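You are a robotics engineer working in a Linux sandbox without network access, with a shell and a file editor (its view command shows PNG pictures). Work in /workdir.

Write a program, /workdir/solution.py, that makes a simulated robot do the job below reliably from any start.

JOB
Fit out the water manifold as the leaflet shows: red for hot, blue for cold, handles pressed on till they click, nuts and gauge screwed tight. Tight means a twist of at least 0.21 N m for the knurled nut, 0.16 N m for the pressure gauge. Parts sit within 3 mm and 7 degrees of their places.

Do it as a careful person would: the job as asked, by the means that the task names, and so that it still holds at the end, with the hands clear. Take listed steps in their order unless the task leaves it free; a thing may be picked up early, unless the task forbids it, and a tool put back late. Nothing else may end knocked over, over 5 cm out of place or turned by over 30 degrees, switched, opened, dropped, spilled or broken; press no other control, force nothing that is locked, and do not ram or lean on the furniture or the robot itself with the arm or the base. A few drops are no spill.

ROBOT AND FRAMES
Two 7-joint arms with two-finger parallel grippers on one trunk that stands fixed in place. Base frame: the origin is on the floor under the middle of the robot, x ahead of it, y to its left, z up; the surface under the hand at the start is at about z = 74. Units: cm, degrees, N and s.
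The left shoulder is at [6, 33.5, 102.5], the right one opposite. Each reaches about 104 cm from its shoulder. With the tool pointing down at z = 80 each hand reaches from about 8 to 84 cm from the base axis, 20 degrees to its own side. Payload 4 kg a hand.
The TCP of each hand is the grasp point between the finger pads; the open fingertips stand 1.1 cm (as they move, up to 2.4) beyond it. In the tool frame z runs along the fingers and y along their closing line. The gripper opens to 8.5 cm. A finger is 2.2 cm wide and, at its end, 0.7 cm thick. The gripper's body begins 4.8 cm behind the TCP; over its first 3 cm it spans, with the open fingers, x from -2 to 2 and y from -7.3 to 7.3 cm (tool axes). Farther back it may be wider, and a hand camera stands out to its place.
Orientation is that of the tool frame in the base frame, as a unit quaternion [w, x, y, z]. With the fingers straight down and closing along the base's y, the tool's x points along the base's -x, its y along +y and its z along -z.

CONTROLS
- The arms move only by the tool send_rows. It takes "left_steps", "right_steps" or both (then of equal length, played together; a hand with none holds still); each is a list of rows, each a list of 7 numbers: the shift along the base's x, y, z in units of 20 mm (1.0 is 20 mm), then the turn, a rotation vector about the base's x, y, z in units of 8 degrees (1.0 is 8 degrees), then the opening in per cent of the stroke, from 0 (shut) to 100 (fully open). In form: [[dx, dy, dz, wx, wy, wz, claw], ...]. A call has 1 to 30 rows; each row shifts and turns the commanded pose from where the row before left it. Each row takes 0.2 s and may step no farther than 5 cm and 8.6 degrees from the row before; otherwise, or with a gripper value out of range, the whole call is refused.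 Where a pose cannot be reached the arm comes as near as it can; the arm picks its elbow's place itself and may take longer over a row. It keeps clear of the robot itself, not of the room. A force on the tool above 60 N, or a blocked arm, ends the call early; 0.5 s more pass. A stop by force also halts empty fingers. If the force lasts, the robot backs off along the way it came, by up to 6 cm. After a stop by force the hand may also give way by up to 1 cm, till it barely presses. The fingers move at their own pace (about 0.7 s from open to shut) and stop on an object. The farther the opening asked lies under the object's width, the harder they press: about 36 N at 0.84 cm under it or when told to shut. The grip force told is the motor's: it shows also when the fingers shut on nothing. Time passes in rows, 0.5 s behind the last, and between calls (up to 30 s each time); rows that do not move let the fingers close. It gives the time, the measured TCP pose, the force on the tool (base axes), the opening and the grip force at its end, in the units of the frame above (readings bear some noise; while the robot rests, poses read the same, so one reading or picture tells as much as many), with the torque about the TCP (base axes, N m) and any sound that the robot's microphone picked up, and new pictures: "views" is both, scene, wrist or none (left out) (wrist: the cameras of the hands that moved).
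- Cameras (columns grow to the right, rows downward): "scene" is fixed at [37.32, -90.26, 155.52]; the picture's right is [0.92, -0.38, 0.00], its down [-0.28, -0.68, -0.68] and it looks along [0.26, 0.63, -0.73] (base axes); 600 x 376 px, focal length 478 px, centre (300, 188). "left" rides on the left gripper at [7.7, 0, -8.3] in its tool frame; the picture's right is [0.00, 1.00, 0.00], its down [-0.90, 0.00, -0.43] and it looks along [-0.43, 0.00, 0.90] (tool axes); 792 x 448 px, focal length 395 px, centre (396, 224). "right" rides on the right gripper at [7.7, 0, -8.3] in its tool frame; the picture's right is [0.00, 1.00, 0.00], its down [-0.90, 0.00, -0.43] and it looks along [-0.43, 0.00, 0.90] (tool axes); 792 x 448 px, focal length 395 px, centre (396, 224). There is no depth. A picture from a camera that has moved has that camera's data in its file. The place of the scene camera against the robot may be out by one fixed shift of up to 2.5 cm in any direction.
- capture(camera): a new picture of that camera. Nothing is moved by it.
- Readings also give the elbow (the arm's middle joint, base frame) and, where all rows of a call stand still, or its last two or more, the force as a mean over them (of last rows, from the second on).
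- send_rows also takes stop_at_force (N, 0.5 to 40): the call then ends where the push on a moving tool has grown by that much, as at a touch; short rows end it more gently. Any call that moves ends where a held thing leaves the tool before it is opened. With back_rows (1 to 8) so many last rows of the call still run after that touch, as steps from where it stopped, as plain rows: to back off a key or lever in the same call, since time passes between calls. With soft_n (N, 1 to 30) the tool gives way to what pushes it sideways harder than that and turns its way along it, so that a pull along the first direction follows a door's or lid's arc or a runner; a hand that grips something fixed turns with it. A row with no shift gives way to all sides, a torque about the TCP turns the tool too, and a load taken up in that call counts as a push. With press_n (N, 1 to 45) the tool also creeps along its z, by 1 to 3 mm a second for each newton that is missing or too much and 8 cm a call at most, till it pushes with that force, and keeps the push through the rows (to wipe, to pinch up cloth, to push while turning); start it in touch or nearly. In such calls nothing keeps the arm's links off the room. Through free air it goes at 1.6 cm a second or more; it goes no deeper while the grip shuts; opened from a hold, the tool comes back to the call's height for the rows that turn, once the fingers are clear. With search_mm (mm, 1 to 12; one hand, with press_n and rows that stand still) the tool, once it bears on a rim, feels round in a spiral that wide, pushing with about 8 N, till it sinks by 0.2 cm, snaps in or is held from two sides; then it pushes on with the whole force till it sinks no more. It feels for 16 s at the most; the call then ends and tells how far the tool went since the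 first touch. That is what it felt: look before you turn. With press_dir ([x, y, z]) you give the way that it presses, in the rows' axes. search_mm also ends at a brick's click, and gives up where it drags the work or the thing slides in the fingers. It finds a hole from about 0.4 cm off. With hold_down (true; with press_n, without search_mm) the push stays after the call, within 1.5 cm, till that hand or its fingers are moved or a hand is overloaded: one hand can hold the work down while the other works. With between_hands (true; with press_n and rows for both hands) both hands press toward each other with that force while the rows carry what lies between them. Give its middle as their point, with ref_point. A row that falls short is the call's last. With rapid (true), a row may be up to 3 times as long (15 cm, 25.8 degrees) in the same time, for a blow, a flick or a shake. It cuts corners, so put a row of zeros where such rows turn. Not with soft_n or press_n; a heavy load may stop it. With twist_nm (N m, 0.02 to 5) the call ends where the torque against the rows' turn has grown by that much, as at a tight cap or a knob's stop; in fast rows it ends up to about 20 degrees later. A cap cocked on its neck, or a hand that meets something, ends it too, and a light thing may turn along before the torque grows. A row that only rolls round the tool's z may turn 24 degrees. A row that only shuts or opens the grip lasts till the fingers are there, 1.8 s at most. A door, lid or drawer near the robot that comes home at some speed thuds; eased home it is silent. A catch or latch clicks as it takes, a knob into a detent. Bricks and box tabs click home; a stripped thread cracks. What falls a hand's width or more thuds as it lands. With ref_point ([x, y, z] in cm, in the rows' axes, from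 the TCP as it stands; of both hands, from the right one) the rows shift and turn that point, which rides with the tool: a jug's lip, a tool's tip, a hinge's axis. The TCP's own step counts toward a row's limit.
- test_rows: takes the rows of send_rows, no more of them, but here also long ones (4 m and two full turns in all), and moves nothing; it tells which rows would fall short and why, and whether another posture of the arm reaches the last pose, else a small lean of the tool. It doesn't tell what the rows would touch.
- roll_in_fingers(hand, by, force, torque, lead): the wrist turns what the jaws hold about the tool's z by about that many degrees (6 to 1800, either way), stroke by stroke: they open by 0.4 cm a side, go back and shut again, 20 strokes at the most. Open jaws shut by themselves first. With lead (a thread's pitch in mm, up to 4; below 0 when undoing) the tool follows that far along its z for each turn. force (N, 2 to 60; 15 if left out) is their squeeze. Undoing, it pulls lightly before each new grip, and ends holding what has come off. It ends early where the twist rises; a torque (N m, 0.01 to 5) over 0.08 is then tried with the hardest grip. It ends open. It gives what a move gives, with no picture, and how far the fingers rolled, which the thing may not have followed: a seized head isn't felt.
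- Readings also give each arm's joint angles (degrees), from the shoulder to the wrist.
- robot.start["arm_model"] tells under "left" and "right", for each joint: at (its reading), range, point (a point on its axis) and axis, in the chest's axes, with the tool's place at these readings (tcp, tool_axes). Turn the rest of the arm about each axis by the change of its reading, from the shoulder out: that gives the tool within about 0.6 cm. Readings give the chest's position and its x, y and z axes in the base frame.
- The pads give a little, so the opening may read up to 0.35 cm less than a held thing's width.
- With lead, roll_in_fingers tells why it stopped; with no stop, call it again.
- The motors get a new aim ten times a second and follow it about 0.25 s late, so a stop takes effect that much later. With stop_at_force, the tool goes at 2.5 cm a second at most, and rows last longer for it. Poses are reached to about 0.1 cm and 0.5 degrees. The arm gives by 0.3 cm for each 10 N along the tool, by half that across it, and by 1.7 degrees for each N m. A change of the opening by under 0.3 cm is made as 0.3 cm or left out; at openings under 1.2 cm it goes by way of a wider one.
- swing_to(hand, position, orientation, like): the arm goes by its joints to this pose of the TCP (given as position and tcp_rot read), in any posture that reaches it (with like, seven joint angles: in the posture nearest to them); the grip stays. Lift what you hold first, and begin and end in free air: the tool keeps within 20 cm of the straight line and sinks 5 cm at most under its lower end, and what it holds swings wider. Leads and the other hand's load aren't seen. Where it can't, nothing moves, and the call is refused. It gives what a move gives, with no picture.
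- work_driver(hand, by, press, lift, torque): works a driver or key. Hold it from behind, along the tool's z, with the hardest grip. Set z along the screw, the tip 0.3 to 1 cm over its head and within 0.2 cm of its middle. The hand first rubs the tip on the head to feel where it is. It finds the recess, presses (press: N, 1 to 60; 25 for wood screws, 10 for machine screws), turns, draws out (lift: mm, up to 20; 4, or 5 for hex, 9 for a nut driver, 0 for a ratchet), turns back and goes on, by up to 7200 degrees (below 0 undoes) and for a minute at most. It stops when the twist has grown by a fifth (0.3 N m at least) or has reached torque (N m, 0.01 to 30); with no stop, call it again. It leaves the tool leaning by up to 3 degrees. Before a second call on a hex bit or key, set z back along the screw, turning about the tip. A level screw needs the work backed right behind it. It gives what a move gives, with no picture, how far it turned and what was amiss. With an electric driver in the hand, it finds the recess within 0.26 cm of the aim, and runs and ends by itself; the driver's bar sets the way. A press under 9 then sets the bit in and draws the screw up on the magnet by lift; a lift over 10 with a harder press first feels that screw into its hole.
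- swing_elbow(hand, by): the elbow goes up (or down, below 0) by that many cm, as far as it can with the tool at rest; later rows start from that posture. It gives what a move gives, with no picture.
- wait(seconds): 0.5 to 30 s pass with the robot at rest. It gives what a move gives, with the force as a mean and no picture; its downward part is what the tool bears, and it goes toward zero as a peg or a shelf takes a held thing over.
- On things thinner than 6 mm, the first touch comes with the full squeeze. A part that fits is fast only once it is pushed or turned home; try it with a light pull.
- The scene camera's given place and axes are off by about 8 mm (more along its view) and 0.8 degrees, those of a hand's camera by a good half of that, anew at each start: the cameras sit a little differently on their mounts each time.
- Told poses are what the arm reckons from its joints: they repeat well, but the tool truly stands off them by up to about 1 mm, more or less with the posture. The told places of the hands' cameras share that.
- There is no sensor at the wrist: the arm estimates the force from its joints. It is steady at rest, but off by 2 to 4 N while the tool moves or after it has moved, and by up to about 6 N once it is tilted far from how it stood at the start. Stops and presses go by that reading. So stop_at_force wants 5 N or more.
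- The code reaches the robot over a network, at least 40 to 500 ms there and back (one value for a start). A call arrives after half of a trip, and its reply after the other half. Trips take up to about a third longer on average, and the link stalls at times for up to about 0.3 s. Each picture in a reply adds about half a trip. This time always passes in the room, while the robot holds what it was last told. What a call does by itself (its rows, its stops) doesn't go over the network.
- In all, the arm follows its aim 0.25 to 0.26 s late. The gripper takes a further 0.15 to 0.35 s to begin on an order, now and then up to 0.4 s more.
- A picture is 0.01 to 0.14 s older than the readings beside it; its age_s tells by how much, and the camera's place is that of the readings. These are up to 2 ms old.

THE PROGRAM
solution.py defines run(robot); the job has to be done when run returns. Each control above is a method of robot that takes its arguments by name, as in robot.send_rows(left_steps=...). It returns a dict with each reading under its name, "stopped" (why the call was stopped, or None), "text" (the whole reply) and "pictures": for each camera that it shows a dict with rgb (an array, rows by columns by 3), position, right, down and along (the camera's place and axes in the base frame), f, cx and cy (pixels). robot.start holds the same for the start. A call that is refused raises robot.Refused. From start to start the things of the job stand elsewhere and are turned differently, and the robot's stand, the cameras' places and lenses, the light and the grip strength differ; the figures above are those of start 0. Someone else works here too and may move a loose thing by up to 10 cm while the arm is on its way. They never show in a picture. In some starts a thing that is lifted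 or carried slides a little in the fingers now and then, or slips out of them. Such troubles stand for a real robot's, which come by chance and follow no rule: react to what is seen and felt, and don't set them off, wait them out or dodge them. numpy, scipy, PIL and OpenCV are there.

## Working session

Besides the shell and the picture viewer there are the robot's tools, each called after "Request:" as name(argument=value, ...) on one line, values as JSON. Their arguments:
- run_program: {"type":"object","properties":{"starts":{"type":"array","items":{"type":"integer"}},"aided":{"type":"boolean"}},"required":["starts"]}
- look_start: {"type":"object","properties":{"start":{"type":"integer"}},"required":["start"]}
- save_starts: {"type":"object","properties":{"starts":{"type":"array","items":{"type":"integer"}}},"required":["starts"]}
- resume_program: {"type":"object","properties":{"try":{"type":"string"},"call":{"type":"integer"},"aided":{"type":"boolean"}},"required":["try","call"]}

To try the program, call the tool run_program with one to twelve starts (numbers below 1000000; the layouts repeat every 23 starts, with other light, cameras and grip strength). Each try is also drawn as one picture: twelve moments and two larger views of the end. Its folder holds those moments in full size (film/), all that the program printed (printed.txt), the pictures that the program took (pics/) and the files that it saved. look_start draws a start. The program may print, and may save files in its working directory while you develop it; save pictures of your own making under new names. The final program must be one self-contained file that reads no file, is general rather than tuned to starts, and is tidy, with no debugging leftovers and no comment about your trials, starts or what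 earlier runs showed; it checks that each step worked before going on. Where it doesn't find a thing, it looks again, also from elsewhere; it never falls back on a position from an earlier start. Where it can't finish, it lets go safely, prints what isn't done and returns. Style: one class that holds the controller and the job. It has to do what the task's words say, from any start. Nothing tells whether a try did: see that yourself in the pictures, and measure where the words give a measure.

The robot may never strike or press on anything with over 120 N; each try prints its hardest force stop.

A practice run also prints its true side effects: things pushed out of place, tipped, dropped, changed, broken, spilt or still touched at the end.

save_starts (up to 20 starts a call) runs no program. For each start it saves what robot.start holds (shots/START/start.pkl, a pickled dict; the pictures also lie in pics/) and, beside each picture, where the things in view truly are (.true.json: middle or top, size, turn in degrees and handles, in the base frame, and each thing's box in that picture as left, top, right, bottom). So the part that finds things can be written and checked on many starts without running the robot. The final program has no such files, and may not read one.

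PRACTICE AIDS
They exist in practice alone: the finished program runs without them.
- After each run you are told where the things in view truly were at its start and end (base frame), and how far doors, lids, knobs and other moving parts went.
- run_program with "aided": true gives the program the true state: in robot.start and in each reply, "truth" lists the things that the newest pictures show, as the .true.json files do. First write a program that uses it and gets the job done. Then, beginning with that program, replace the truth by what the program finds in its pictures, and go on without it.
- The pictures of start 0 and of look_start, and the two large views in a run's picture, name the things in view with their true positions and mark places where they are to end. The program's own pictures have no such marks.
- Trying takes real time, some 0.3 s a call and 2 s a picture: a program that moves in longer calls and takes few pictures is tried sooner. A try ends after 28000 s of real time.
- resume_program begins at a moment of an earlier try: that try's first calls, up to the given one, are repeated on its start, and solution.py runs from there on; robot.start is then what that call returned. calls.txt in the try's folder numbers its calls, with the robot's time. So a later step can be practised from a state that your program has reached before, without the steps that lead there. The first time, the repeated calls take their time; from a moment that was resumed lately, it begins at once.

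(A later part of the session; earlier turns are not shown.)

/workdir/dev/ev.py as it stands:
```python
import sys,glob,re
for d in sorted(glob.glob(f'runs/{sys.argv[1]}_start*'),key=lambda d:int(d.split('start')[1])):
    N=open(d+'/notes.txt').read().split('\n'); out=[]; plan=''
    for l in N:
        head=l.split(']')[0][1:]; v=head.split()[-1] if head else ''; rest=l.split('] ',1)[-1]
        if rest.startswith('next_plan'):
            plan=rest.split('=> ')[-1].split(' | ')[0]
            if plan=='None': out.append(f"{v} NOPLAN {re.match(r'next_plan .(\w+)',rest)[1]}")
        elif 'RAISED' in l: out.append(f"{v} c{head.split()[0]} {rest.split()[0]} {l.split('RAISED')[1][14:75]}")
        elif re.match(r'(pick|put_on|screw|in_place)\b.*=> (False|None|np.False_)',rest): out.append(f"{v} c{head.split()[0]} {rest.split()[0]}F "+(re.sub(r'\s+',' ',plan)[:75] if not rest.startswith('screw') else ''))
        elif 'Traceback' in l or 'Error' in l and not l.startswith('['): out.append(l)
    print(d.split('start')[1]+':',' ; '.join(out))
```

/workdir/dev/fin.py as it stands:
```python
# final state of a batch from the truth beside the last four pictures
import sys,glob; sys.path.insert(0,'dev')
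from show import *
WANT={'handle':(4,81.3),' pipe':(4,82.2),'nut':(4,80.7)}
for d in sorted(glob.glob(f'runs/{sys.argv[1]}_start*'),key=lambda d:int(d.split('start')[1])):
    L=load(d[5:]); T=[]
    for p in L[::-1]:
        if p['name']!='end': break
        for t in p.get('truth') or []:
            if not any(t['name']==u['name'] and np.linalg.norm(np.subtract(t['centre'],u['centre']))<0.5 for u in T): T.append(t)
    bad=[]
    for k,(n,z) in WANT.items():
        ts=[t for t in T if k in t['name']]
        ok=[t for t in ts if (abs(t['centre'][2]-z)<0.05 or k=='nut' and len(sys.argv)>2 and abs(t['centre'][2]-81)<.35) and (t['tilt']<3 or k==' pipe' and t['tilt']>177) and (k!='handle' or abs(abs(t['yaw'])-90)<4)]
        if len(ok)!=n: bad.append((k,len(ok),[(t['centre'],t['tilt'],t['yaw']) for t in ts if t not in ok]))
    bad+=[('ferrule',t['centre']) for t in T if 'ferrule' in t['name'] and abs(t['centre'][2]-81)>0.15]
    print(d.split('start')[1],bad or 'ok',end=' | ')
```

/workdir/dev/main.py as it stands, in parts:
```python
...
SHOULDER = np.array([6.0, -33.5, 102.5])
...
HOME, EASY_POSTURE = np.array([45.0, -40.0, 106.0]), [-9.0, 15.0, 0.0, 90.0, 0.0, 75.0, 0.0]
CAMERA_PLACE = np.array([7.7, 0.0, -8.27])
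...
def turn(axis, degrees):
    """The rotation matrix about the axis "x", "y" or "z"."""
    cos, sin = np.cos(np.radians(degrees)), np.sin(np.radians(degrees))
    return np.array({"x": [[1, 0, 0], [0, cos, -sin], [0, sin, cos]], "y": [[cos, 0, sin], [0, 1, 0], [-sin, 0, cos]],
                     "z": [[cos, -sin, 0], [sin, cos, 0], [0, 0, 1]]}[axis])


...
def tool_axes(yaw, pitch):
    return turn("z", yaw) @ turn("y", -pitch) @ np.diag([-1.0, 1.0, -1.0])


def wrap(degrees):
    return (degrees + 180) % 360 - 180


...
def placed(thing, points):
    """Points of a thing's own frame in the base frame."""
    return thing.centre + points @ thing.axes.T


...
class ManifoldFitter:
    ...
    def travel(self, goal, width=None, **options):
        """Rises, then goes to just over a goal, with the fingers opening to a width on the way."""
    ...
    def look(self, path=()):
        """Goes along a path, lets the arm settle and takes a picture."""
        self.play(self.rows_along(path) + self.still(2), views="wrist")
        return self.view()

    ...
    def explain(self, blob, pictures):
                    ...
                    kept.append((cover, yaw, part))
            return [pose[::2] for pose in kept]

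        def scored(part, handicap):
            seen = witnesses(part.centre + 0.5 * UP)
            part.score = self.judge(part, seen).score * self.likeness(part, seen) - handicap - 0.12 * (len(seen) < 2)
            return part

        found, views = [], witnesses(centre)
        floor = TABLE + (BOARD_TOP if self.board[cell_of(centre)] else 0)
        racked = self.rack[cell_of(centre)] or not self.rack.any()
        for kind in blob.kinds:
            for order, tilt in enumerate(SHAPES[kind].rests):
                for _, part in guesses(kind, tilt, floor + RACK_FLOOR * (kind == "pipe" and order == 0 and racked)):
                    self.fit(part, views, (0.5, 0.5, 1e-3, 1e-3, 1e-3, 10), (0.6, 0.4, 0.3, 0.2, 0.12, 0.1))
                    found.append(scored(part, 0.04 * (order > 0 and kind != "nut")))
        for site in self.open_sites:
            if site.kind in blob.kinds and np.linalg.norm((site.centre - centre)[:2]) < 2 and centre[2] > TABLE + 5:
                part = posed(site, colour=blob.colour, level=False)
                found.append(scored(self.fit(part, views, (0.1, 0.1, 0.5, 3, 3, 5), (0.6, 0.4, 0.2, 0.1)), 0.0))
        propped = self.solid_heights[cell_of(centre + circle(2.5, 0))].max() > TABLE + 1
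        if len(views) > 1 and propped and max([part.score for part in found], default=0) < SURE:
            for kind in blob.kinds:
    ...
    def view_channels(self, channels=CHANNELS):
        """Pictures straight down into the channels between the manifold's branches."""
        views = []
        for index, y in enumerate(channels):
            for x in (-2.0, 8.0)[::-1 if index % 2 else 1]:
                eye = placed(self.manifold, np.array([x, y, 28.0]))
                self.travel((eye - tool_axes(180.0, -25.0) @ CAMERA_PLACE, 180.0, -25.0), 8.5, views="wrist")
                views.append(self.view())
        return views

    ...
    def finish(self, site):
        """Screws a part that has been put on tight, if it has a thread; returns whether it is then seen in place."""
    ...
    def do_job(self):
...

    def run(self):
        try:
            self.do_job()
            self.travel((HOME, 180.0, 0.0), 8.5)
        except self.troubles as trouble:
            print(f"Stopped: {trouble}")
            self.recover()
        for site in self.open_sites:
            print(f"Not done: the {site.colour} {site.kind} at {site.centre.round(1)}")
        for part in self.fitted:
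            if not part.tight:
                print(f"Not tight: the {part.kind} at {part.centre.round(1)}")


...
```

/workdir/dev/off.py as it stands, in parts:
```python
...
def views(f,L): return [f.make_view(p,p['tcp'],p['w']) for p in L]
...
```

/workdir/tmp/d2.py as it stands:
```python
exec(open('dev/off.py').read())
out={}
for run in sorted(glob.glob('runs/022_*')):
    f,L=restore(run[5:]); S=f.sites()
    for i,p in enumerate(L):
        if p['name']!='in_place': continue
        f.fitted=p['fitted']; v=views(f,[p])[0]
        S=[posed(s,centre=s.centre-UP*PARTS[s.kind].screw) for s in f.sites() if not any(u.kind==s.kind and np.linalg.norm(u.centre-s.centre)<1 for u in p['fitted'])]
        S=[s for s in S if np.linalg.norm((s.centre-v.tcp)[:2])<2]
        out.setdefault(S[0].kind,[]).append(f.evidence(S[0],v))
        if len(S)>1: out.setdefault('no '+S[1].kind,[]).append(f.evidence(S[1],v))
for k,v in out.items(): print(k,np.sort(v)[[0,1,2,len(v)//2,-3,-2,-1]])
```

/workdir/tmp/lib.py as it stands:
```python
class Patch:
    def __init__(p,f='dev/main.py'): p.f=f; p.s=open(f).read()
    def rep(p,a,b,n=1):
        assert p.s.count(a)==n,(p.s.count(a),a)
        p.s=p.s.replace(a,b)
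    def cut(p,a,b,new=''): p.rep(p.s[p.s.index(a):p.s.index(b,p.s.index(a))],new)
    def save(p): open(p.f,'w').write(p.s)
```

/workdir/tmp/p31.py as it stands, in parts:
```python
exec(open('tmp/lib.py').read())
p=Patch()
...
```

```bash
cd /workdir; python dev/ev.py 032 | cut -c1-400; python dev/fin.py 032; cat runs/032_*/printed.txt; grep -c "finish.*=> True" runs/032_*/notes.txt
```

```text
345: 
346: 
347: v21 c107 pickF <stand handle[ 62.13 -47.8 74.79] l103 s0.92 hold[105. 45.] sk0 -> [ 60.9 - ; v55 c508 put_on 'the part slipped out of the fingers') ; v56 c511 in_placeF <fit nut[67.43 10.22 75.2 ] l0 s0.90 hold[225. -12.] sk0 -> [ 57.2 -27.6 83 ; v66 c590 pickF <free nut[ 59.35 -23.08 77. ] l180 s0.73 hold[270. 8.] skTrue -> [ 45.6 -29
348: v16 c47 pickF <lay handle[ 78.93 -40.02 74.79] l103 s0.93 hold[189. -8.] sk0 -> [ 75.4 -4
349: 
350: v14 c40 put_on 'the part slipped out of the fingers')
351: 
352: 
353: 
354: v21 c111 pickF <lay handle[ 50.33 -33.33 74.79] l103 s0.89 hold[168. 0.] sk0 -> [ 52.3 -32
355: 
356: 
345 ok | 346 ok | 347 ok | 348 ok | 349 ok | 350 ok | 351 ok | 352 ok | 353 ok | 354 ok | 355 ok | 356 ok | runs/032_start345/notes.txt:17
runs/032_start346/notes.txt:17
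runs/032_start347/notes.txt:17
runs/032_start348/notes.txt:17
runs/032_start349/notes.txt:17
runs/032_start350/notes.txt:17
runs/032_start351/notes.txt:17
runs/032_start352/notes.txt:17
runs/032_start353/notes.txt:17
runs/032_start354/notes.txt:17
runs/032_start355/notes.txt:17
runs/032_start356/notes.txt:17
```

```bash
cd /workdir && cp dev/main.py dev/main_032.py && python - <<'E'
exec(open('tmp/lib.py').read())
p=Patch()
p.rep('''def wrap(degrees):
''','''def looking_down(eye, yaw):
    """The tool pose at which the hand's camera looks straight down from a point."""
    return eye - tool_axes(yaw, -25.0) @ CAMERA_PLACE, yaw, -25.0


def wrap(degrees):
''')
p.rep('''        views = []
        for reach, bearing in stations:
            eye = SHOULDER + turn("z", bearing) @ [reach, 0, 7.5]
            yaw = 180.0 + bearing
            views.append(self.look([(eye - tool_axes(yaw, -25) @ CAMERA_PLACE, yaw, -25.0)]))
        return views
''','''        return [self.look([looking_down(SHOULDER + turn("z", bearing) @ [reach, 0, 7.5], 180.0 + bearing)])
                for reach, bearing in stations]
''')
p.rep('''                eye = placed(self.manifold, np.array([x, y, 28.0]))
                self.travel((eye - tool_axes(180.0, -25.0) @ CAMERA_PLACE, 180.0, -25.0), 8.5, views="wrist")
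''','''                self.travel(looking_down(placed(self.manifold, np.array([x, y, 28.0])), 180.0), 8.5, views="wrist")
''')
p.rep('''    def run(self):
        try:
            self.do_job()
            self.travel((HOME, 180.0, 0.0), 8.5)
''','''    def withdraw(self):
        """Takes the open hand clear, high above the work."""
        self.travel(looking_down(placed(self.manifold, np.array([0.0, 0.0, 40.0])), 180.0), 8.5)

    def run(self):
        try:
            self.do_job()
            self.withdraw()
''')
p.save()
E
cat dev/main.py dev/d2.py > solution.py; python -c "import solution"; awk 'length>120' dev/main.py; sed -n '/def route/,/def take_easy/p' dev/main.py | grep -n "goal" | head -20
```

```text
1:    def route(self, goal, width=None):
2:        """A path from here to just over a goal that keeps the hand and its load over everything."""
8:        middle = (start[0] + goal[0]) / 2 - SHOULDER
12:        for detour, vias in enumerate(([], [(goal[0], *start[1:])], [(start[0], *goal[1:])],
13:                                       [(middle, *start[1:]), (middle, *goal[1:])],
14:                                       [(middle, start[1], 0.0), (middle, goal[1], 0.0)])):
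15:            stations = np.array([np.r_[place, yaw, pitch] for place, yaw, pitch in (start, *vias, goal)])
24:            poses[0, 2], poses[-1, 2] = max(poses[0, 2], start[0][2]), max(poses[-1, 2], goal[0][2])
36:    def travel(self, goal, width=None, **options):
37:        """Rises, then goes to just over a goal, with the fingers opening to a width on the way."""
39:            path = self.route(goal, width)
46:                path = self.route(goal, width)
```

Request:
run_program(starts=[357,358,359,360,361,362,363,364,365,366,367,368], aided=true)

```text
start 357: the program ran to its end; ended at 1578 s after 621 calls; force stops 0; side effects: none; picture: runs/033_start357/film.png
truly, at the start (base frame, cm): red pipe middle [50.5, 3.7, 78.1], turned -90.0 degrees; ferrule middle [51.5, -17.2, 74.5], turned -178.0 degrees; red pipe middle [60.5, 3.7, 78.1], turned -90.0 degrees; ferrule middle [60.8, -42.8, 74.5], turned -149.0 degrees; blue pipe middle [65.5, 3.7, 78.1], turned -90.0 degrees; ferrule middle [75.8, -31.7, 74.5], turned 81.0 degrees; blue pipe middle [55.5, 3.7, 78.1], turned -90.0 degrees; ferrule middle [46.2, -26.6, 74.5], turned -97.0 degrees; knurled nut middle [44.9, -4.7, 75.2], turned 12.0 degrees; red valve handle middle [41.7, -44.3, 74.8], turned -103.0 degrees; knurled nut middle [56.8, 10.8, 75.2], turned 104.0 degrees; red valve handle middle [35.8, -46.9, 74.8], turned -2.0 degrees; knurled nut middle [40.4, -20.3, 75.2], turned 88.0 degrees; blue valve handle middle [52.3, -26.6, 74.8], turned 143.0 degrees; knurled nut middle [63.4, 10.9, 75.2], turned -68.0 degrees; blue valve handle middle [70.5, -50.0, 74.8], turned -92.0 degrees
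truly, at the end (base frame, cm): red pipe middle [57.5, -12.7, 82.2], turned -134.0 degrees; red pipe middle [57.5, -19.3, 82.2], turned -89.0 degrees; blue pipe middle [57.5, -34.3, 82.2], turned -91.0 degrees; blue pipe middle [57.5, -27.7, 82.2], turned -89.0 degrees; knurled nut middle [57.5, -12.7, 80.7], turned 39.0 degrees; red valve handle middle [63.3, -19.3, 81.3], turned 90.0 degrees; knurled nut middle [57.5, -19.3, 80.7], turned 41.0 degrees; red valve handle middle [63.3, -12.7, 81.3], turned -90.0 degrees; knurled nut middle [57.5, -27.7, 80.7], turned 70.0 degrees; blue valve handle middle [63.3, -34.3, 81.3], turned -90.0 degrees; knurled nut middle [57.5, -34.3, 80.7], turned -86.0 degrees; blue valve handle middle [63.3, -27.7, 81.3], turned -90.0 degrees; pressure gauge middle [68.0, -23.5, 81.7], turned 109.0 degrees; leg socket middle [50.5, 65.8, 75.8], turned -90.0 degrees; manifold leaflet middle [89.7, -25.8, 87.3], turned -92.0 degrees; leg socket middle [50.5, 74.6, 75.8], turned -90.0 degrees

start 358: the program ran to its end; ended at 1724 s after 724 calls; force stops 0; side effects: none; picture: runs/033_start358/film.png
truly, at the start (base frame, cm): red pipe middle [50.5, 8.7, 78.1], turned -90.0 degrees; ferrule middle [49.6, -13.8, 74.5], turned 163.0 degrees; red pipe middle [60.5, 8.7, 78.1], turned -90.0 degrees; ferrule middle [72.6, -36.6, 74.5], turned -156.0 degrees; blue pipe middle [65.5, 8.7, 78.1], turned -90.0 degrees; ferrule middle [81.8, -43.0, 74.5], turned -63.0 degrees; blue pipe middle [55.5, 8.7, 78.1], turned -90.0 degrees; ferrule middle [75.9, -28.1, 74.5], turned -7.0 degrees; knurled nut middle [43.8, 10.1, 75.2], turned 31.0 degrees; red valve handle middle [47.5, -37.0, 74.8], turned 79.0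 degrees; knurled nut middle [48.3, -4.7, 75.2], turned 141.0 degrees; red valve handle middle [71.3, -42.3, 74.8], turned 59.0 degrees; knurled nut middle [75.0, -1.3, 75.2], turned -31.0 degrees; blue valve handle middle [47.6, -22.1, 74.8], turned 37.0 degrees; knurled nut middle [76.2, 7.0, 75.2], turned 177.0 degrees; blue valve handle middle [58.7, -37.0, 74.8], turned 176.0 degrees
truly, at the end (base frame, cm): red pipe middle [57.5, -14.3, 82.2], turned -134.0 degrees; ferrule middle [57.6, -7.6, 81.0], turned 161.0 degrees; red pipe middle [57.5, -7.7, 82.2], turned -87.0 degrees; ferrule middle [57.5, -22.7, 81.0], turned -141.0 degrees; blue pipe middle [57.5, -29.3, 82.2], turned -133.0 degrees; ferrule middle [57.5, -14.3, 81.0], turned -49.0 degrees; blue pipe middle [57.5, -22.7, 82.2], turned -90.0 degrees; ferrule middle [57.6, -29.3, 81.0], turned -52.0 degrees; knurled nut middle [57.5, -7.7, 80.7], turned 21.0 degrees; red valve handle middle [63.3, -7.7, 81.3], turned -90.0 degrees; knurled nut middle [57.5, -22.7, 80.7], turned 120.0 degrees; red valve handle middle [63.3, -14.3, 81.3], turned -90.0 degrees; knurled nut middle [57.5, -29.3, 80.7], turned -40.0 degrees; blue valve handle middle [63.3, -22.7, 81.3], turned -90.0 degrees; knurled nut middle [57.5, -14.3, 80.7], turned -153.0 degrees; blue valve handle middle [63.3, -29.3, 81.3], turned -90.0 degrees

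start 359: the program ran to its end; ended at 1472 s after 630 calls; force stops 0; side effects: none; picture: runs/033_start359/film.png
truly, at the start (base frame, cm): red pipe middle [50.5, 3.7, 78.1], turned -90.0 degrees; ferrule middle [58.6, -41.0, 74.5], turned -17.0 degrees; red pipe middle [60.5, 3.7, 78.1], turned -90.0 degrees; ferrule middle [54.3, -54.8, 74.5], turned -40.0 degrees; blue pipe middle [65.5, 3.7, 78.1], turned -90.0 degrees; ferrule middle [50.6, -50.2, 74.5], turned -150.0 degrees; blue pipe middle [55.5, 3.7, 78.1], turned -90.0 degrees; ferrule middle [47.4, -21.3, 74.5], turned 44.0 degrees; knurled nut middle [50.8, -28.9, 75.2], turned 7.0 degrees; red valve handle middle [72.9, -47.6, 74.8], turned 150.0 degrees; knurled nut middle [53.8, -3.0, 75.2], turned -22.0 degrees; red valve handle middle [52.2, -44.6, 74.8], turned -146.0 degrees; knurled nut middle [46.1, -2.6, 75.2], turned 69.0 degrees; blue valve handle middle [37.5, -46.2, 74.8], turned -27.0 degrees; knurled nut middle [43.9, 5.0, 75.2], turned -152.0 degrees; blue valve handle middle [88.0, -48.7, 74.8], turned -121.0 degrees
truly, at the end (base frame, cm): red pipe middle [57.5, -12.7, 82.2], turned -134.0 degrees; ferrule middle [57.6, -34.3, 81.0], turned 73.0 degrees; red pipe middle [57.5, -19.3, 82.2], turned -90.0 degrees; blue pipe middle [57.5, -34.3, 82.2], turned -90.0 degrees; blue pipe middle [57.5, -27.7, 82.2], turned -90.0 degrees; ferrule middle [57.5, -27.6, 81.0], turned 75.0 degrees; knurled nut middle [57.5, -34.3, 80.7], turned -39.0 degrees; red valve handle middle [63.3, -19.3, 81.3], turned -90.0 degrees; knurled nut middle [57.5, -12.7, 80.7], turned 4.0 degrees; red valve handle middle [63.3, -12.7, 81.3], turned -90.0 degrees;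 knurled nut middle [57.5, -27.7, 80.7], turned 37.0 degrees; blue valve handle middle [63.3, -27.7, 81.3], turned -90.0 degrees; knurled nut middle [57.5, -19.3, 80.7], turned 133.0 degrees; blue valve handle middle [63.3, -34.3, 81.3], turned 90.0 degrees; pressure gauge middle [68.0, -23.5, 81.7], turned 115.0 degrees; manifold leaflet middle [89.3, -20.4, 87.3], turned -93.0 degrees

start 360: the program ran to its end; ended at 1601 s after 595 calls; force stops 0; side effects: none; picture: runs/033_start360/film.png
truly, at the start (base frame, cm): red pipe middle [50.5, 8.7, 78.1], turned -90.0 degrees; ferrule middle [76.7, -43.7, 74.5], turned -132.0 degrees; red pipe middle [60.5, 8.7, 78.1], turned -90.0 degrees; ferrule middle [49.3, -22.3, 74.5], turned -115.0 degrees; blue pipe middle [65.5, 8.7, 78.1], turned -90.0 degrees; ferrule middle [41.2, -33.1, 74.5], turned -105.0 degrees; blue pipe middle [55.5, 8.7, 78.1], turned -90.0 degrees; ferrule middle [58.6, -41.6, 74.5], turned -35.0 degrees; knurled nut middle [80.3, 10.7, 75.2], turned -170.0 degrees; red valve handle middle [43.9, -40.5, 74.8], turned -109.0 degrees; knurled nut middle [75.4, 1.6, 75.2], turned -93.0 degrees; red valve handle middle [75.4, -28.5, 74.8], turned 93.0 degrees; knurled nut middle [53.6, 1.8, 75.2], turned -96.0 degrees; blue valve handle middle [47.0, -48.8, 74.8], turned 96.0 degrees; knurled nut middle [64.5, 14.0, 75.2], turned 172.0 degrees; blue valve handle middle [64.1, -46.1, 74.8], turned 84.0 degrees
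truly, at the end (base frame, cm): red pipe middle [57.5, -7.7, 82.2], turned -137.0 degrees; red pipe middle [57.5, -14.3, 82.2], turned -91.0 degrees; blue pipe middle [57.5, -29.3, 82.2], turned -114.0 degrees; blue pipe middle [57.5, -22.7, 82.2], turned -89.0 degrees; knurled nut middle [57.5, -29.3, 80.7], turned -158.0 degrees; red valve handle middle [63.3, -7.7, 81.3], turned 90.0 degrees; knurled nut middle [57.5, -14.3, 80.7], turned -88.0 degrees; red valve handle middle [63.3, -14.3, 81.3], turned -90.0 degrees; knurled nut middle [57.5, -7.7, 80.7], turned -70.0 degrees; blue valve handle middle [63.3, -22.7, 81.3], turned -90.0 degrees; knurled nut middle [57.5, -22.7, 80.7], turned 69.0 degrees; blue valve handle middle [63.3, -29.3, 81.3], turned -90.0 degrees; pressure gauge middle [68.0, -18.5, 81.7], turned -82.0 degrees; leg socket middle [50.5, 70.8, 75.8], turned -90.0 degrees; manifold leaflet middle [89.5, -18.0, 87.3], turned -89.0 degrees; locking pin middle [49.5, 33.4, 76.7], turned -90.0 degrees

start 361: the program ran to its end; ended at 1585 s after 675 calls; force stops 0; side effects: none; picture: runs/033_start361/film.png
truly, at the start (base frame, cm): red pipe middle [50.5, 3.7, 78.1], turned -90.0 degrees; ferrule middle [76.3, -35.7, 74.5], turned 67.0 degrees; red pipe middle [60.5, 3.7, 78.1], turned -90.0 degrees; ferrule middle [41.3, -21.7, 74.5], turned -18.0 degrees; blue pipe middle [65.5, 3.7, 78.1], turned -90.0 degrees; ferrule middle [40.6, -31.7, 74.5], turned -162.0 degrees; blue pipe middle [55.5, 3.7, 78.1], turned -90.0 degrees; ferrule middle [36.6, -36.3, 74.5], turned -131.0 degrees; knurled nut middle [75.1, -15.7, 75.2], turned -3.0 degrees; red valve handle middle [54.1, -40.3, 74.8], turned -159.0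 degrees; knurled nut middle [48.6, -24.5, 75.2], turned -134.0 degrees; red valve handle middle [75.7, -44.1, 74.8], turned -100.0 degrees; knurled nut middle [85.8, 5.7, 75.2], turned -50.0 degrees; blue valve handle middle [48.2, -31.2, 74.8], turned 160.0 degrees; knurled nut middle [33.1, -3.3, 75.2], turned 51.0 degrees; blue valve handle middle [60.8, -49.3, 74.8], turned 13.0 degrees
truly, at the end (base frame, cm): red pipe middle [57.5, -12.7, 82.2], turned -136.0 degrees; ferrule middle [57.5, -27.7, 81.0], turned 67.0 degrees; red pipe middle [57.5, -19.3, 82.2], turned -113.0 degrees; ferrule middle [57.6, -19.3, 81.0], turned -19.0 degrees; blue pipe middle [57.5, -34.3, 82.2], turned -90.0 degrees; blue pipe middle [57.5, -27.7, 82.2], turned -90.0 degrees; knurled nut middle [57.5, -27.7, 80.7], turned -68.0 degrees; red valve handle middle [63.3, -19.3, 81.3], turned -90.0 degrees; knurled nut middle [57.5, -19.3, 80.7], turned -173.0 degrees; red valve handle middle [63.3, -12.7, 81.3], turned -90.0 degrees; knurled nut middle [57.5, -34.3, 80.7], turned -26.0 degrees; blue valve handle middle [63.3, -34.3, 81.3], turned -90.0 degrees; knurled nut middle [57.5, -12.7, 80.7], turned 80.0 degrees; blue valve handle middle [63.3, -27.7, 81.3], turned -90.0 degrees; pressure gauge middle [68.0, -23.5, 81.7], turned -28.0 degrees; leg socket middle [50.5, 65.8, 75.8], turned -90.0 degrees

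start 362: the program ran to its end; ended at 1435 s after 624 calls; force stops 0; side effects: none; picture: runs/033_start362/film.png
truly, at the start (base frame, cm): red pipe middle [55.5, 8.7, 78.1], turned -90.0 degrees; ferrule middle [52.5, -27.4, 74.5], turned -6.0 degrees; red pipe middle [65.5, 8.7, 78.1], turned -90.0 degrees; ferrule middle [75.3, -38.3, 74.5], turned -101.0 degrees; blue pipe middle [70.5, 8.7, 78.1], turned -90.0 degrees; ferrule middle [60.7, -48.2, 74.5], turned -133.0 degrees; blue pipe middle [60.5, 8.7, 78.1], turned -90.0 degrees; ferrule middle [52.5, -42.4, 74.5], turned 40.0 degrees; knurled nut middle [49.2, -7.9, 75.2], turned -101.0 degrees; red valve handle middle [73.5, -47.1, 74.8], turned 119.0 degrees; knurled nut middle [39.8, -8.6, 75.2], turned -96.0 degrees; red valve handle middle [79.1, -19.4, 74.8], turned 112.0 degrees; knurled nut middle [68.3, 0.9, 75.2], turned 148.0 degrees; blue valve handle middle [49.0, -33.3, 74.8], turned 76.0 degrees; knurled nut middle [63.0, 14.5, 75.2], turned -147.0 degrees; blue valve handle middle [81.3, -45.5, 74.8], turned 176.0 degrees
truly, at the end (base frame, cm): red pipe middle [62.5, -7.7, 82.2], turned -135.0 degrees; ferrule middle [62.5, -22.7, 81.0], turned 39.0 degrees; red pipe middle [62.5, -14.3, 82.2], turned -119.0 degrees; ferrule middle [62.5, -29.3, 81.0], turned -166.0 degrees; blue pipe middle [62.5, -29.3, 82.2], turned -120.0 degrees; blue pipe middle [62.5, -22.7, 82.2], turned -88.0 degrees; knurled nut middle [62.5, -7.7, 80.7], turned -80.0 degrees; red valve handle middle [68.3, -7.7, 81.3], turned -90.0 degrees; knurled nut middle [62.5, -14.3, 80.7], turned -113.0 degrees; red valve handle middle [68.3, -14.3, 81.3], turned -90.0 degrees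; knurled nut middle [62.5, -22.7, 80.7], turned 117.0 degrees; blue valve handle middle [68.3, -22.7, 81.3], turned -90.0 degrees; knurled nut middle [62.5, -29.3, 80.7], turned 178.0 degrees; blue valve handle middle [68.3, -29.3, 81.3], turned 90.0 degrees; pressure gauge middle [73.0, -18.5, 81.7], turned 150.0 degrees; manifold leaflet middle [94.6, -18.5, 87.3], turned -90.0 degrees

start 363: the program ran to its end; ended at 1501 s after 621 calls; force stops 0; side effects: none; picture: runs/033_start363/film.png
truly, at the start (base frame, cm): red pipe middle [50.5, 13.7, 78.1], turned -90.0 degrees; ferrule middle [81.2, -35.0, 74.5], turned -117.0 degrees; red pipe middle [60.5, 13.7, 78.1], turned -90.0 degrees; ferrule middle [63.9, -36.2, 74.5], turned 131.0 degrees; blue pipe middle [65.5, 13.7, 78.1], turned -90.0 degrees; ferrule middle [50.6, -37.4, 74.5], turned 110.0 degrees; blue pipe middle [55.5, 13.7, 78.1], turned -90.0 degrees; ferrule middle [59.3, -44.1, 74.5], turned 156.0 degrees; knurled nut middle [53.0, 5.5, 75.2], turned -2.0 degrees; red valve handle middle [91.2, -41.0, 74.8], turned -115.0 degrees; knurled nut middle [74.6, -2.2, 75.2], turned -173.0 degrees; red valve handle middle [83.7, -42.7, 74.8], turned -172.0 degrees; knurled nut middle [70.6, 5.7, 75.2], turned 124.0 degrees; blue valve handle middle [43.7, -40.6, 74.8], turned 84.0 degrees; knurled nut middle [45.8, 7.2, 75.2], turned 63.0 degrees; blue valve handle middle [73.7, -18.1, 74.8], turned 125.0 degrees
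truly, at the end (base frame, cm): red pipe middle [57.5, -2.7, 82.2], turned -148.0 degrees; ferrule middle [57.6, -24.2, 81.0], turned 3.0 degrees; red pipe middle [57.5, -9.3, 82.2], turned -106.0 degrees; ferrule middle [57.5, -2.7, 81.0], turned 159.0 degrees; blue pipe middle [57.5, -24.3, 82.2], turned -107.0 degrees; ferrule middle [57.5, -9.2, 81.0], turned 80.0 degrees; blue pipe middle [57.5, -17.7, 82.2], turned -90.0 degrees; knurled nut middle [57.5, -2.7, 80.7], turned 26.0 degrees; red valve handle middle [63.3, -9.3, 81.3], turned 90.0 degrees; knurled nut middle [57.5, -17.7, 80.7], turned 143.0 degrees; red valve handle middle [63.3, -2.7, 81.3], turned -90.0 degrees; knurled nut middle [57.5, -24.3, 80.7], turned 106.0 degrees; blue valve handle middle [63.3, -17.7, 81.3], turned -90.0 degrees; knurled nut middle [57.5, -9.3, 80.7], turned 29.0 degrees; blue valve handle middle [63.3, -24.3, 81.3], turned -90.0 degrees; pressure gauge middle [68.0, -13.5, 81.7], turned -92.0 degrees

start 364: the program ran to its end; ended at 2310 s after 969 calls; force stops 0; side effects: none; picture: runs/033_start364/film.png
truly, at the start (base frame, cm): red pipe middle [55.5, 3.7, 78.1], turned -90.0 degrees; ferrule middle [39.7, -37.3, 74.5], turned 155.0 degrees; red pipe middle [65.5, 3.7, 78.1], turned -90.0 degrees; ferrule middle [70.7, -53.4, 74.5], turned 63.0 degrees; blue pipe middle [70.5, 3.7, 78.1], turned -90.0 degrees; ferrule middle [51.1, -41.1, 74.5], turned 85.0 degrees; blue pipe middle [60.5, 3.7, 78.1], turned -90.0 degrees; ferrule middle [50.3, -33.7, 74.5], turned 136.0 degrees; knurled nut middle [44.1, -20.6, 75.2], turned 124.0 degrees; red valve handle middle [59.7, -46.4, 74.8], turned -166.0 degrees; knurled nut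 middle [84.9, 10.4, 75.2], turned -125.0 degrees; red valve handle middle [74.2, -44.0, 74.8], turned 46.0 degrees; knurled nut middle [48.4, -28.3, 75.2], turned 102.0 degrees; blue valve handle middle [52.0, -20.0, 74.8], turned 115.0 degrees; knurled nut middle [81.4, -31.4, 75.2], turned 153.0 degrees; blue valve handle middle [81.0, -40.1, 74.8], turned -29.0 degrees
truly, at the end (base frame, cm): red pipe middle [62.5, -12.7, 82.2], turned -135.0 degrees; red pipe middle [62.6, -19.3, 82.2], turned -90.0 degrees; blue pipe middle [62.5, -34.3, 82.2], turned -105.0 degrees; ferrule middle [62.6, -19.3, 81.0], turned 90.0 degrees; blue pipe middle [62.5, -27.7, 82.2], turned -90.0 degrees; ferrule middle [62.6, -12.7, 81.0], turned 134.0 degrees; knurled nut middle [62.5, -12.7, 80.7], turned 78.0 degrees; red valve handle middle [68.3, -12.7, 81.3], turned 90.0 degrees; knurled nut middle [62.5, -34.3, 80.7], turned -141.0 degrees; red valve handle middle [68.3, -19.3, 81.3], turned -90.0 degrees; knurled nut middle [62.5, -19.3, 80.7], turned 19.0 degrees; blue valve handle middle [68.3, -27.7, 81.3], turned -90.0 degrees; knurled nut middle [62.5, -27.7, 80.7], turned 100.0 degrees; blue valve handle middle [68.3, -34.3, 81.3], turned 90.0 degrees; pressure gauge middle [73.0, -23.5, 81.7], turned 14.0 degrees; manifold leaflet middle [95.3, -30.0, 87.3], turned -91.0 degrees

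start 365: the program ran to its end; ended at 1524 s after 621 calls; force stops 0; side effects: none; picture: runs/033_start365/film.png
truly, at the start (base frame, cm): red pipe middle [50.5, 3.7, 78.1], turned -90.0 degrees; ferrule middle [65.2, -56.2, 74.5], turned 9.0 degrees; red pipe middle [60.5, 3.7, 78.1], turned -90.0 degrees; ferrule middle [42.6, -33.3, 74.5], turned 104.0 degrees; blue pipe middle [65.5, 3.7, 78.1], turned -90.0 degrees; ferrule middle [80.7, -49.2, 74.5], turned -98.0 degrees; blue pipe middle [55.5, 3.7, 78.1], turned -90.0 degrees; ferrule middle [45.9, -49.7, 74.5], turned 91.0 degrees; knurled nut middle [38.8, 3.2, 75.2], turned -66.0 degrees; red valve handle middle [51.5, -17.2, 74.8], turned -151.0 degrees; knurled nut middle [49.0, -32.5, 75.2], turned -81.0 degrees; red valve handle middle [73.3, -41.3, 74.8], turned -149.0 degrees; knurled nut middle [67.5, 10.0, 75.2], turned -107.0 degrees; blue valve handle middle [57.4, -48.8, 74.8], turned -177.0 degrees; knurled nut middle [76.5, -24.2, 75.2], turned -98.0 degrees; blue valve handle middle [46.6, -39.4, 74.8], turned 157.0 degrees
truly, at the end (base frame, cm): red pipe middle [57.5, -12.7, 82.2], turned -136.0 degrees; red pipe middle [57.5, -19.3, 82.2], turned -90.0 degrees; blue pipe middle [57.5, -34.3, 82.2], turned -88.0 degrees; blue pipe middle [57.5, -27.7, 82.2], turned -87.0 degrees; knurled nut middle [57.5, -19.3, 80.7], turned -127.0 degrees; red valve handle middle [63.3, -19.3, 81.3], turned 90.0 degrees; knurled nut middle [57.5, -12.7, 80.7], turned -114.0 degrees; red valve handle middle [63.3, -12.7, 81.3], turned 90.0 degrees; knurled nut middle [57.5, -34.3, 80.7], turned -124.0 degrees; blue valve handle middle [63.3, -27.7, 81.3], turned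 -90.0 degrees; knurled nut middle [57.5, -27.7, 80.7], turned -159.0 degrees; blue valve handle middle [63.3, -34.3, 81.3], turned -90.0 degrees; pressure gauge middle [68.0, -23.5, 81.7], turned -83.0 degrees; leg socket middle [50.5, 65.8, 75.8], turned -90.0 degrees; manifold leaflet middle [89.6, -21.0, 87.3], turned -90.0 degrees; leg socket middle [50.5, 74.6, 75.8], turned -90.0 degrees

start 366: the program ran to its end; ended at 1645 s after 618 calls; force stops 0; side effects: none; picture: runs/033_start366/film.png
truly, at the start (base frame, cm): red pipe middle [50.5, 13.7, 78.1], turned -90.0 degrees; ferrule middle [46.1, -21.9, 74.5], turned 102.0 degrees; red pipe middle [60.5, 13.7, 78.1], turned -90.0 degrees; ferrule middle [59.5, -34.7, 74.5], turned -147.0 degrees; blue pipe middle [65.5, 13.7, 78.1], turned -90.0 degrees; ferrule middle [50.5, -39.0, 74.5], turned 5.0 degrees; blue pipe middle [55.5, 13.7, 78.1], turned -90.0 degrees; ferrule middle [75.8, -26.6, 74.5], turned -110.0 degrees; knurled nut middle [46.7, -3.1, 75.2], turned 33.0 degrees; red valve handle middle [30.3, -25.5, 74.8], turned 122.0 degrees; knurled nut middle [46.7, 4.0, 75.2], turned -179.0 degrees; red valve handle middle [66.2, -39.2, 74.8], turned -39.0 degrees; knurled nut middle [75.3, -2.3, 75.2], turned -149.0 degrees; blue valve handle middle [39.5, -32.7, 74.8], turned 93.0 degrees; knurled nut middle [74.6, -11.1, 75.2], turned 58.0 degrees; blue valve handle middle [56.6, -40.8, 74.8], turned -78.0 degrees
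truly, at the end (base frame, cm): red pipe middle [57.5, -2.7, 82.2], turned -150.0 degrees; ferrule middle [57.6, -17.6, 81.0], turned 88.0 degrees; red pipe middle [57.5, -9.3, 82.2], turned -106.0 degrees; ferrule middle [57.5, -2.7, 81.0], turned -154.0 degrees; blue pipe middle [57.5, -24.3, 82.2], turned -93.0 degrees; blue pipe middle [57.5, -17.7, 82.2], turned -89.0 degrees; ferrule middle [57.5, -24.3, 81.0], turned -153.0 degrees; knurled nut middle [57.5, -9.3, 80.7], turned 0.0 degrees; red valve handle middle [63.3, -2.7, 81.3], turned -90.0 degrees; knurled nut middle [57.5, -2.7, 80.7], turned -151.0 degrees; red valve handle middle [63.3, -9.3, 81.3], turned -90.0 degrees; knurled nut middle [57.5, -24.3, 80.7], turned -150.0 degrees; blue valve handle middle [63.3, -24.3, 81.3], turned -90.0 degrees; knurled nut middle [57.5, -17.7, 80.7], turned 4.0 degrees; blue valve handle middle [63.3, -17.7, 81.3], turned -90.0 degrees; pressure gauge middle [68.0, -13.5, 81.7], turned 1.0 degrees

start 367: the program ran to its end; ended at 1567 s after 657 calls; force stops 0; side effects: none; picture: runs/033_start367/film.png
truly, at the start (base frame, cm): red pipe middle [50.5, 8.7, 78.1], turned -90.0 degrees; ferrule middle [75.6, -16.0, 74.5], turned -74.0 degrees; red pipe middle [60.5, 8.7, 78.1], turned -90.0 degrees; ferrule middle [76.5, -22.7, 74.5], turned -38.0 degrees; blue pipe middle [65.5, 8.7, 78.1], turned -90.0 degrees; ferrule middle [51.9, -41.0, 74.5], turned 107.0 degrees; blue pipe middle [55.5, 8.7, 78.1], turned -90.0 degrees; ferrule middle [45.4, -23.8, 74.5], turned -170.0 degrees; knurled nut middle [42.5, -9.7, 75.2], turned 144.0 degrees; red valve handle middle [88.2, -43.7, 74.8], turned 101.0 degrees; knurled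 nut middle [78.7, 13.2, 75.2], turned 78.0 degrees; red valve handle middle [61.8, -43.7, 74.8], turned -104.0 degrees; knurled nut middle [33.1, -3.4, 75.2], turned -68.0 degrees; blue valve handle middle [47.0, -32.5, 74.8], turned -164.0 degrees; knurled nut middle [39.5, -18.7, 75.2], turned -89.0 degrees; blue valve handle middle [57.9, -49.8, 74.8], turned 22.0 degrees
truly, at the end (base frame, cm): red pipe middle [57.5, -7.7, 82.2], turned -134.0 degrees; ferrule middle [57.5, -29.2, 81.0], turned -120.0 degrees; red pipe middle [57.5, -14.3, 82.2], turned -90.0 degrees; blue pipe middle [57.5, -29.3, 82.2], turned -118.0 degrees; ferrule middle [57.6, -7.6, 81.0], turned 108.0 degrees; blue pipe middle [57.5, -22.7, 82.2], turned -108.0 degrees; ferrule middle [57.5, -14.3, 81.0], turned -169.0 degrees; knurled nut middle [57.5, -7.7, 80.7], turned 173.0 degrees; red valve handle middle [63.3, -14.3, 81.3], turned -90.0 degrees; knurled nut middle [57.5, -29.3, 80.7], turned 94.0 degrees; red valve handle middle [63.3, -7.7, 81.3], turned -90.0 degrees; knurled nut middle [57.5, -14.3, 80.7], turned -88.0 degrees; blue valve handle middle [63.3, -29.3, 81.3], turned 90.0 degrees; knurled nut middle [57.5, -22.7, 80.7], turned -92.0 degrees; blue valve handle middle [63.3, -22.7, 81.3], turned -90.0 degrees; pressure gauge middle [68.0, -18.5, 81.7], turned -5.0 degrees

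start 368: the program ran to its end; ended at 1591 s after 603 calls; force stops 0; side effects: none; picture: runs/033_start368/film.png
truly, at the start (base frame, cm): red pipe middle [55.5, -1.3, 78.1], turned -90.0 degrees; ferrule middle [63.3, -49.9, 74.5], turned -122.0 degrees; red pipe middle [65.5, -1.3, 78.1], turned -90.0 degrees; ferrule middle [82.1, -47.2, 74.5], turned 101.0 degrees; blue pipe middle [70.5, -1.3, 78.1], turned -90.0 degrees; ferrule middle [81.9, -37.5, 74.5], turned 114.0 degrees; blue pipe middle [60.5, -1.3, 78.1], turned -90.0 degrees; ferrule middle [56.4, -49.6, 74.5], turned -40.0 degrees; knurled nut middle [45.0, -0.1, 75.2], turned -54.0 degrees; red valve handle middle [50.7, -46.9, 74.8], turned 122.0 degrees; knurled nut middle [80.4, -10.1, 75.2], turned -111.0 degrees; red valve handle middle [77.5, -33.8, 74.8], turned -3.0 degrees; knurled nut middle [54.6, -21.7, 75.2], turned -166.0 degrees; blue valve handle middle [89.1, -57.0, 74.8], turned -50.0 degrees; knurled nut middle [55.8, -9.2, 75.2], turned -121.0 degrees; blue valve handle middle [49.6, -53.8, 74.8], turned 83.0 degrees
truly, at the end (base frame, cm): red pipe middle [62.5, -17.7, 82.2], turned -135.0 degrees; ferrule middle [62.6, -17.7, 81.0], turned -123.0 degrees; red pipe middle [62.5, -24.3, 82.2], turned -88.0 degrees; ferrule middle [62.5, -39.3, 81.0], turned 100.0 degrees; blue pipe middle [62.5, -39.3, 82.2], turned -90.0 degrees; ferrule middle [62.5, -32.7, 81.0], turned 113.0 degrees; blue pipe middle [62.5, -32.7, 82.2], turned -89.0 degrees; knurled nut middle [62.5, -24.3, 80.7], turned -10.0 degrees; red valve handle middle [68.3, -17.7, 81.3], turned -90.0 degrees; knurled nut middle [62.5, -39.3, 80.7], turned -112.0 degrees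; red valve handle middle [68.3, -24.3, 81.3], turned 90.0 degrees; knurled nut middle [62.5, -32.7, 80.7], turned 117.0 degrees; blue valve handle middle [68.3, -39.3, 81.3], turned 90.0 degrees; knurled nut middle [62.5, -17.7, 80.7], turned -94.0 degrees; blue valve handle middle [68.3, -32.7, 81.3], turned -90.0 degrees; pressure gauge middle [73.0, -28.5, 81.7], turned 133.0 degrees
```

```bash
cd /workdir; python dev/ev.py 033 | cut -c1-700; python dev/fin.py 033; echo; cat runs/033_*/printed.txt; grep -c "finish.*=> True" runs/033_*/notes.txt | cut -d: -f2 | xargs
```

```text
357: 
358: v30 c256 put_on 'the part slipped out of the fingers') ; v37 NOPLAN pipe ; v58 NOPLAN pipe ; v79 NOPLAN pipe
359: v52 c434 pickF <fit nut[43.86 5.02 75.2 ] l0 s0.81 hold[225. 0.] sk0 -> [ 57.5 -19.3 83.3]
360: 
361: v18 c75 pickF <lay handle[ 54.08 -40.22 74.79] l103 s0.82 hold[201. 8.] sk0 -> [ 50.6 -46 ; v31 c194 set_down 'the part slipped out of the fingers') ; v61 c540 put_on 'the part slipped out of the fingers') ; v62 c544 in_placeF <fit nut[ 75.15 -15.68 75.2 ] l0 s0.86 hold[210. -4.] sk0 -> [ 57.4 -27.6 8
362: v43 c329 pickF <fit ferrule[ 75.36 -38.32 74.5 ] l0 s0.82 hold[150. -4.] sk0 -> [ 62.9 -29
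363: 
364: v49 c343 pickF <fit ferrule[ 39.6 -37.28 74.5 ] l0 s0.73 hold[180. 8.] sk0 -> [ 62.2 -34.3 ; v53 c357 put_on ound no way there; nothing moved') ; v53 c358 set_down ound no way there; nothing moved') ; v53 c358 put_back ound no way there; nothing moved') ; v53 c358 set_down ound no way there; nothing moved') ; v53 c358 put_back ound no way there; nothing moved') ; v54 c368 in_placeF <fit ferrule[ 39.55 -37.32 74.5 ] l0 s0.72 hold[210. 8.] sk0 -> [ 62.2 -34. ; v58 c383 put_on ound no way there; nothing moved') ; v58 c384 set_down ound no way there; nothing moved') ; v58 c384 put_back ound no way there; nothing moved') ; v58 c384 set_down ound no way there; nothing moved') ; v58 c384 put_b
365: 
366: v31 c200 put_on 'the part slipped out of the fingers')
367: v20 c80 set_down 'the part slipped out of the fingers')
368: 
357 ok | 358 ok | 359 ok | 360 ok | 361 ok | 362 ok | 363 ok | 364 ok | 365 ok | 366 ok | 367 ok | 368 ok | 
17 17 17 17 17 17 17 17 17 17 17 17
```

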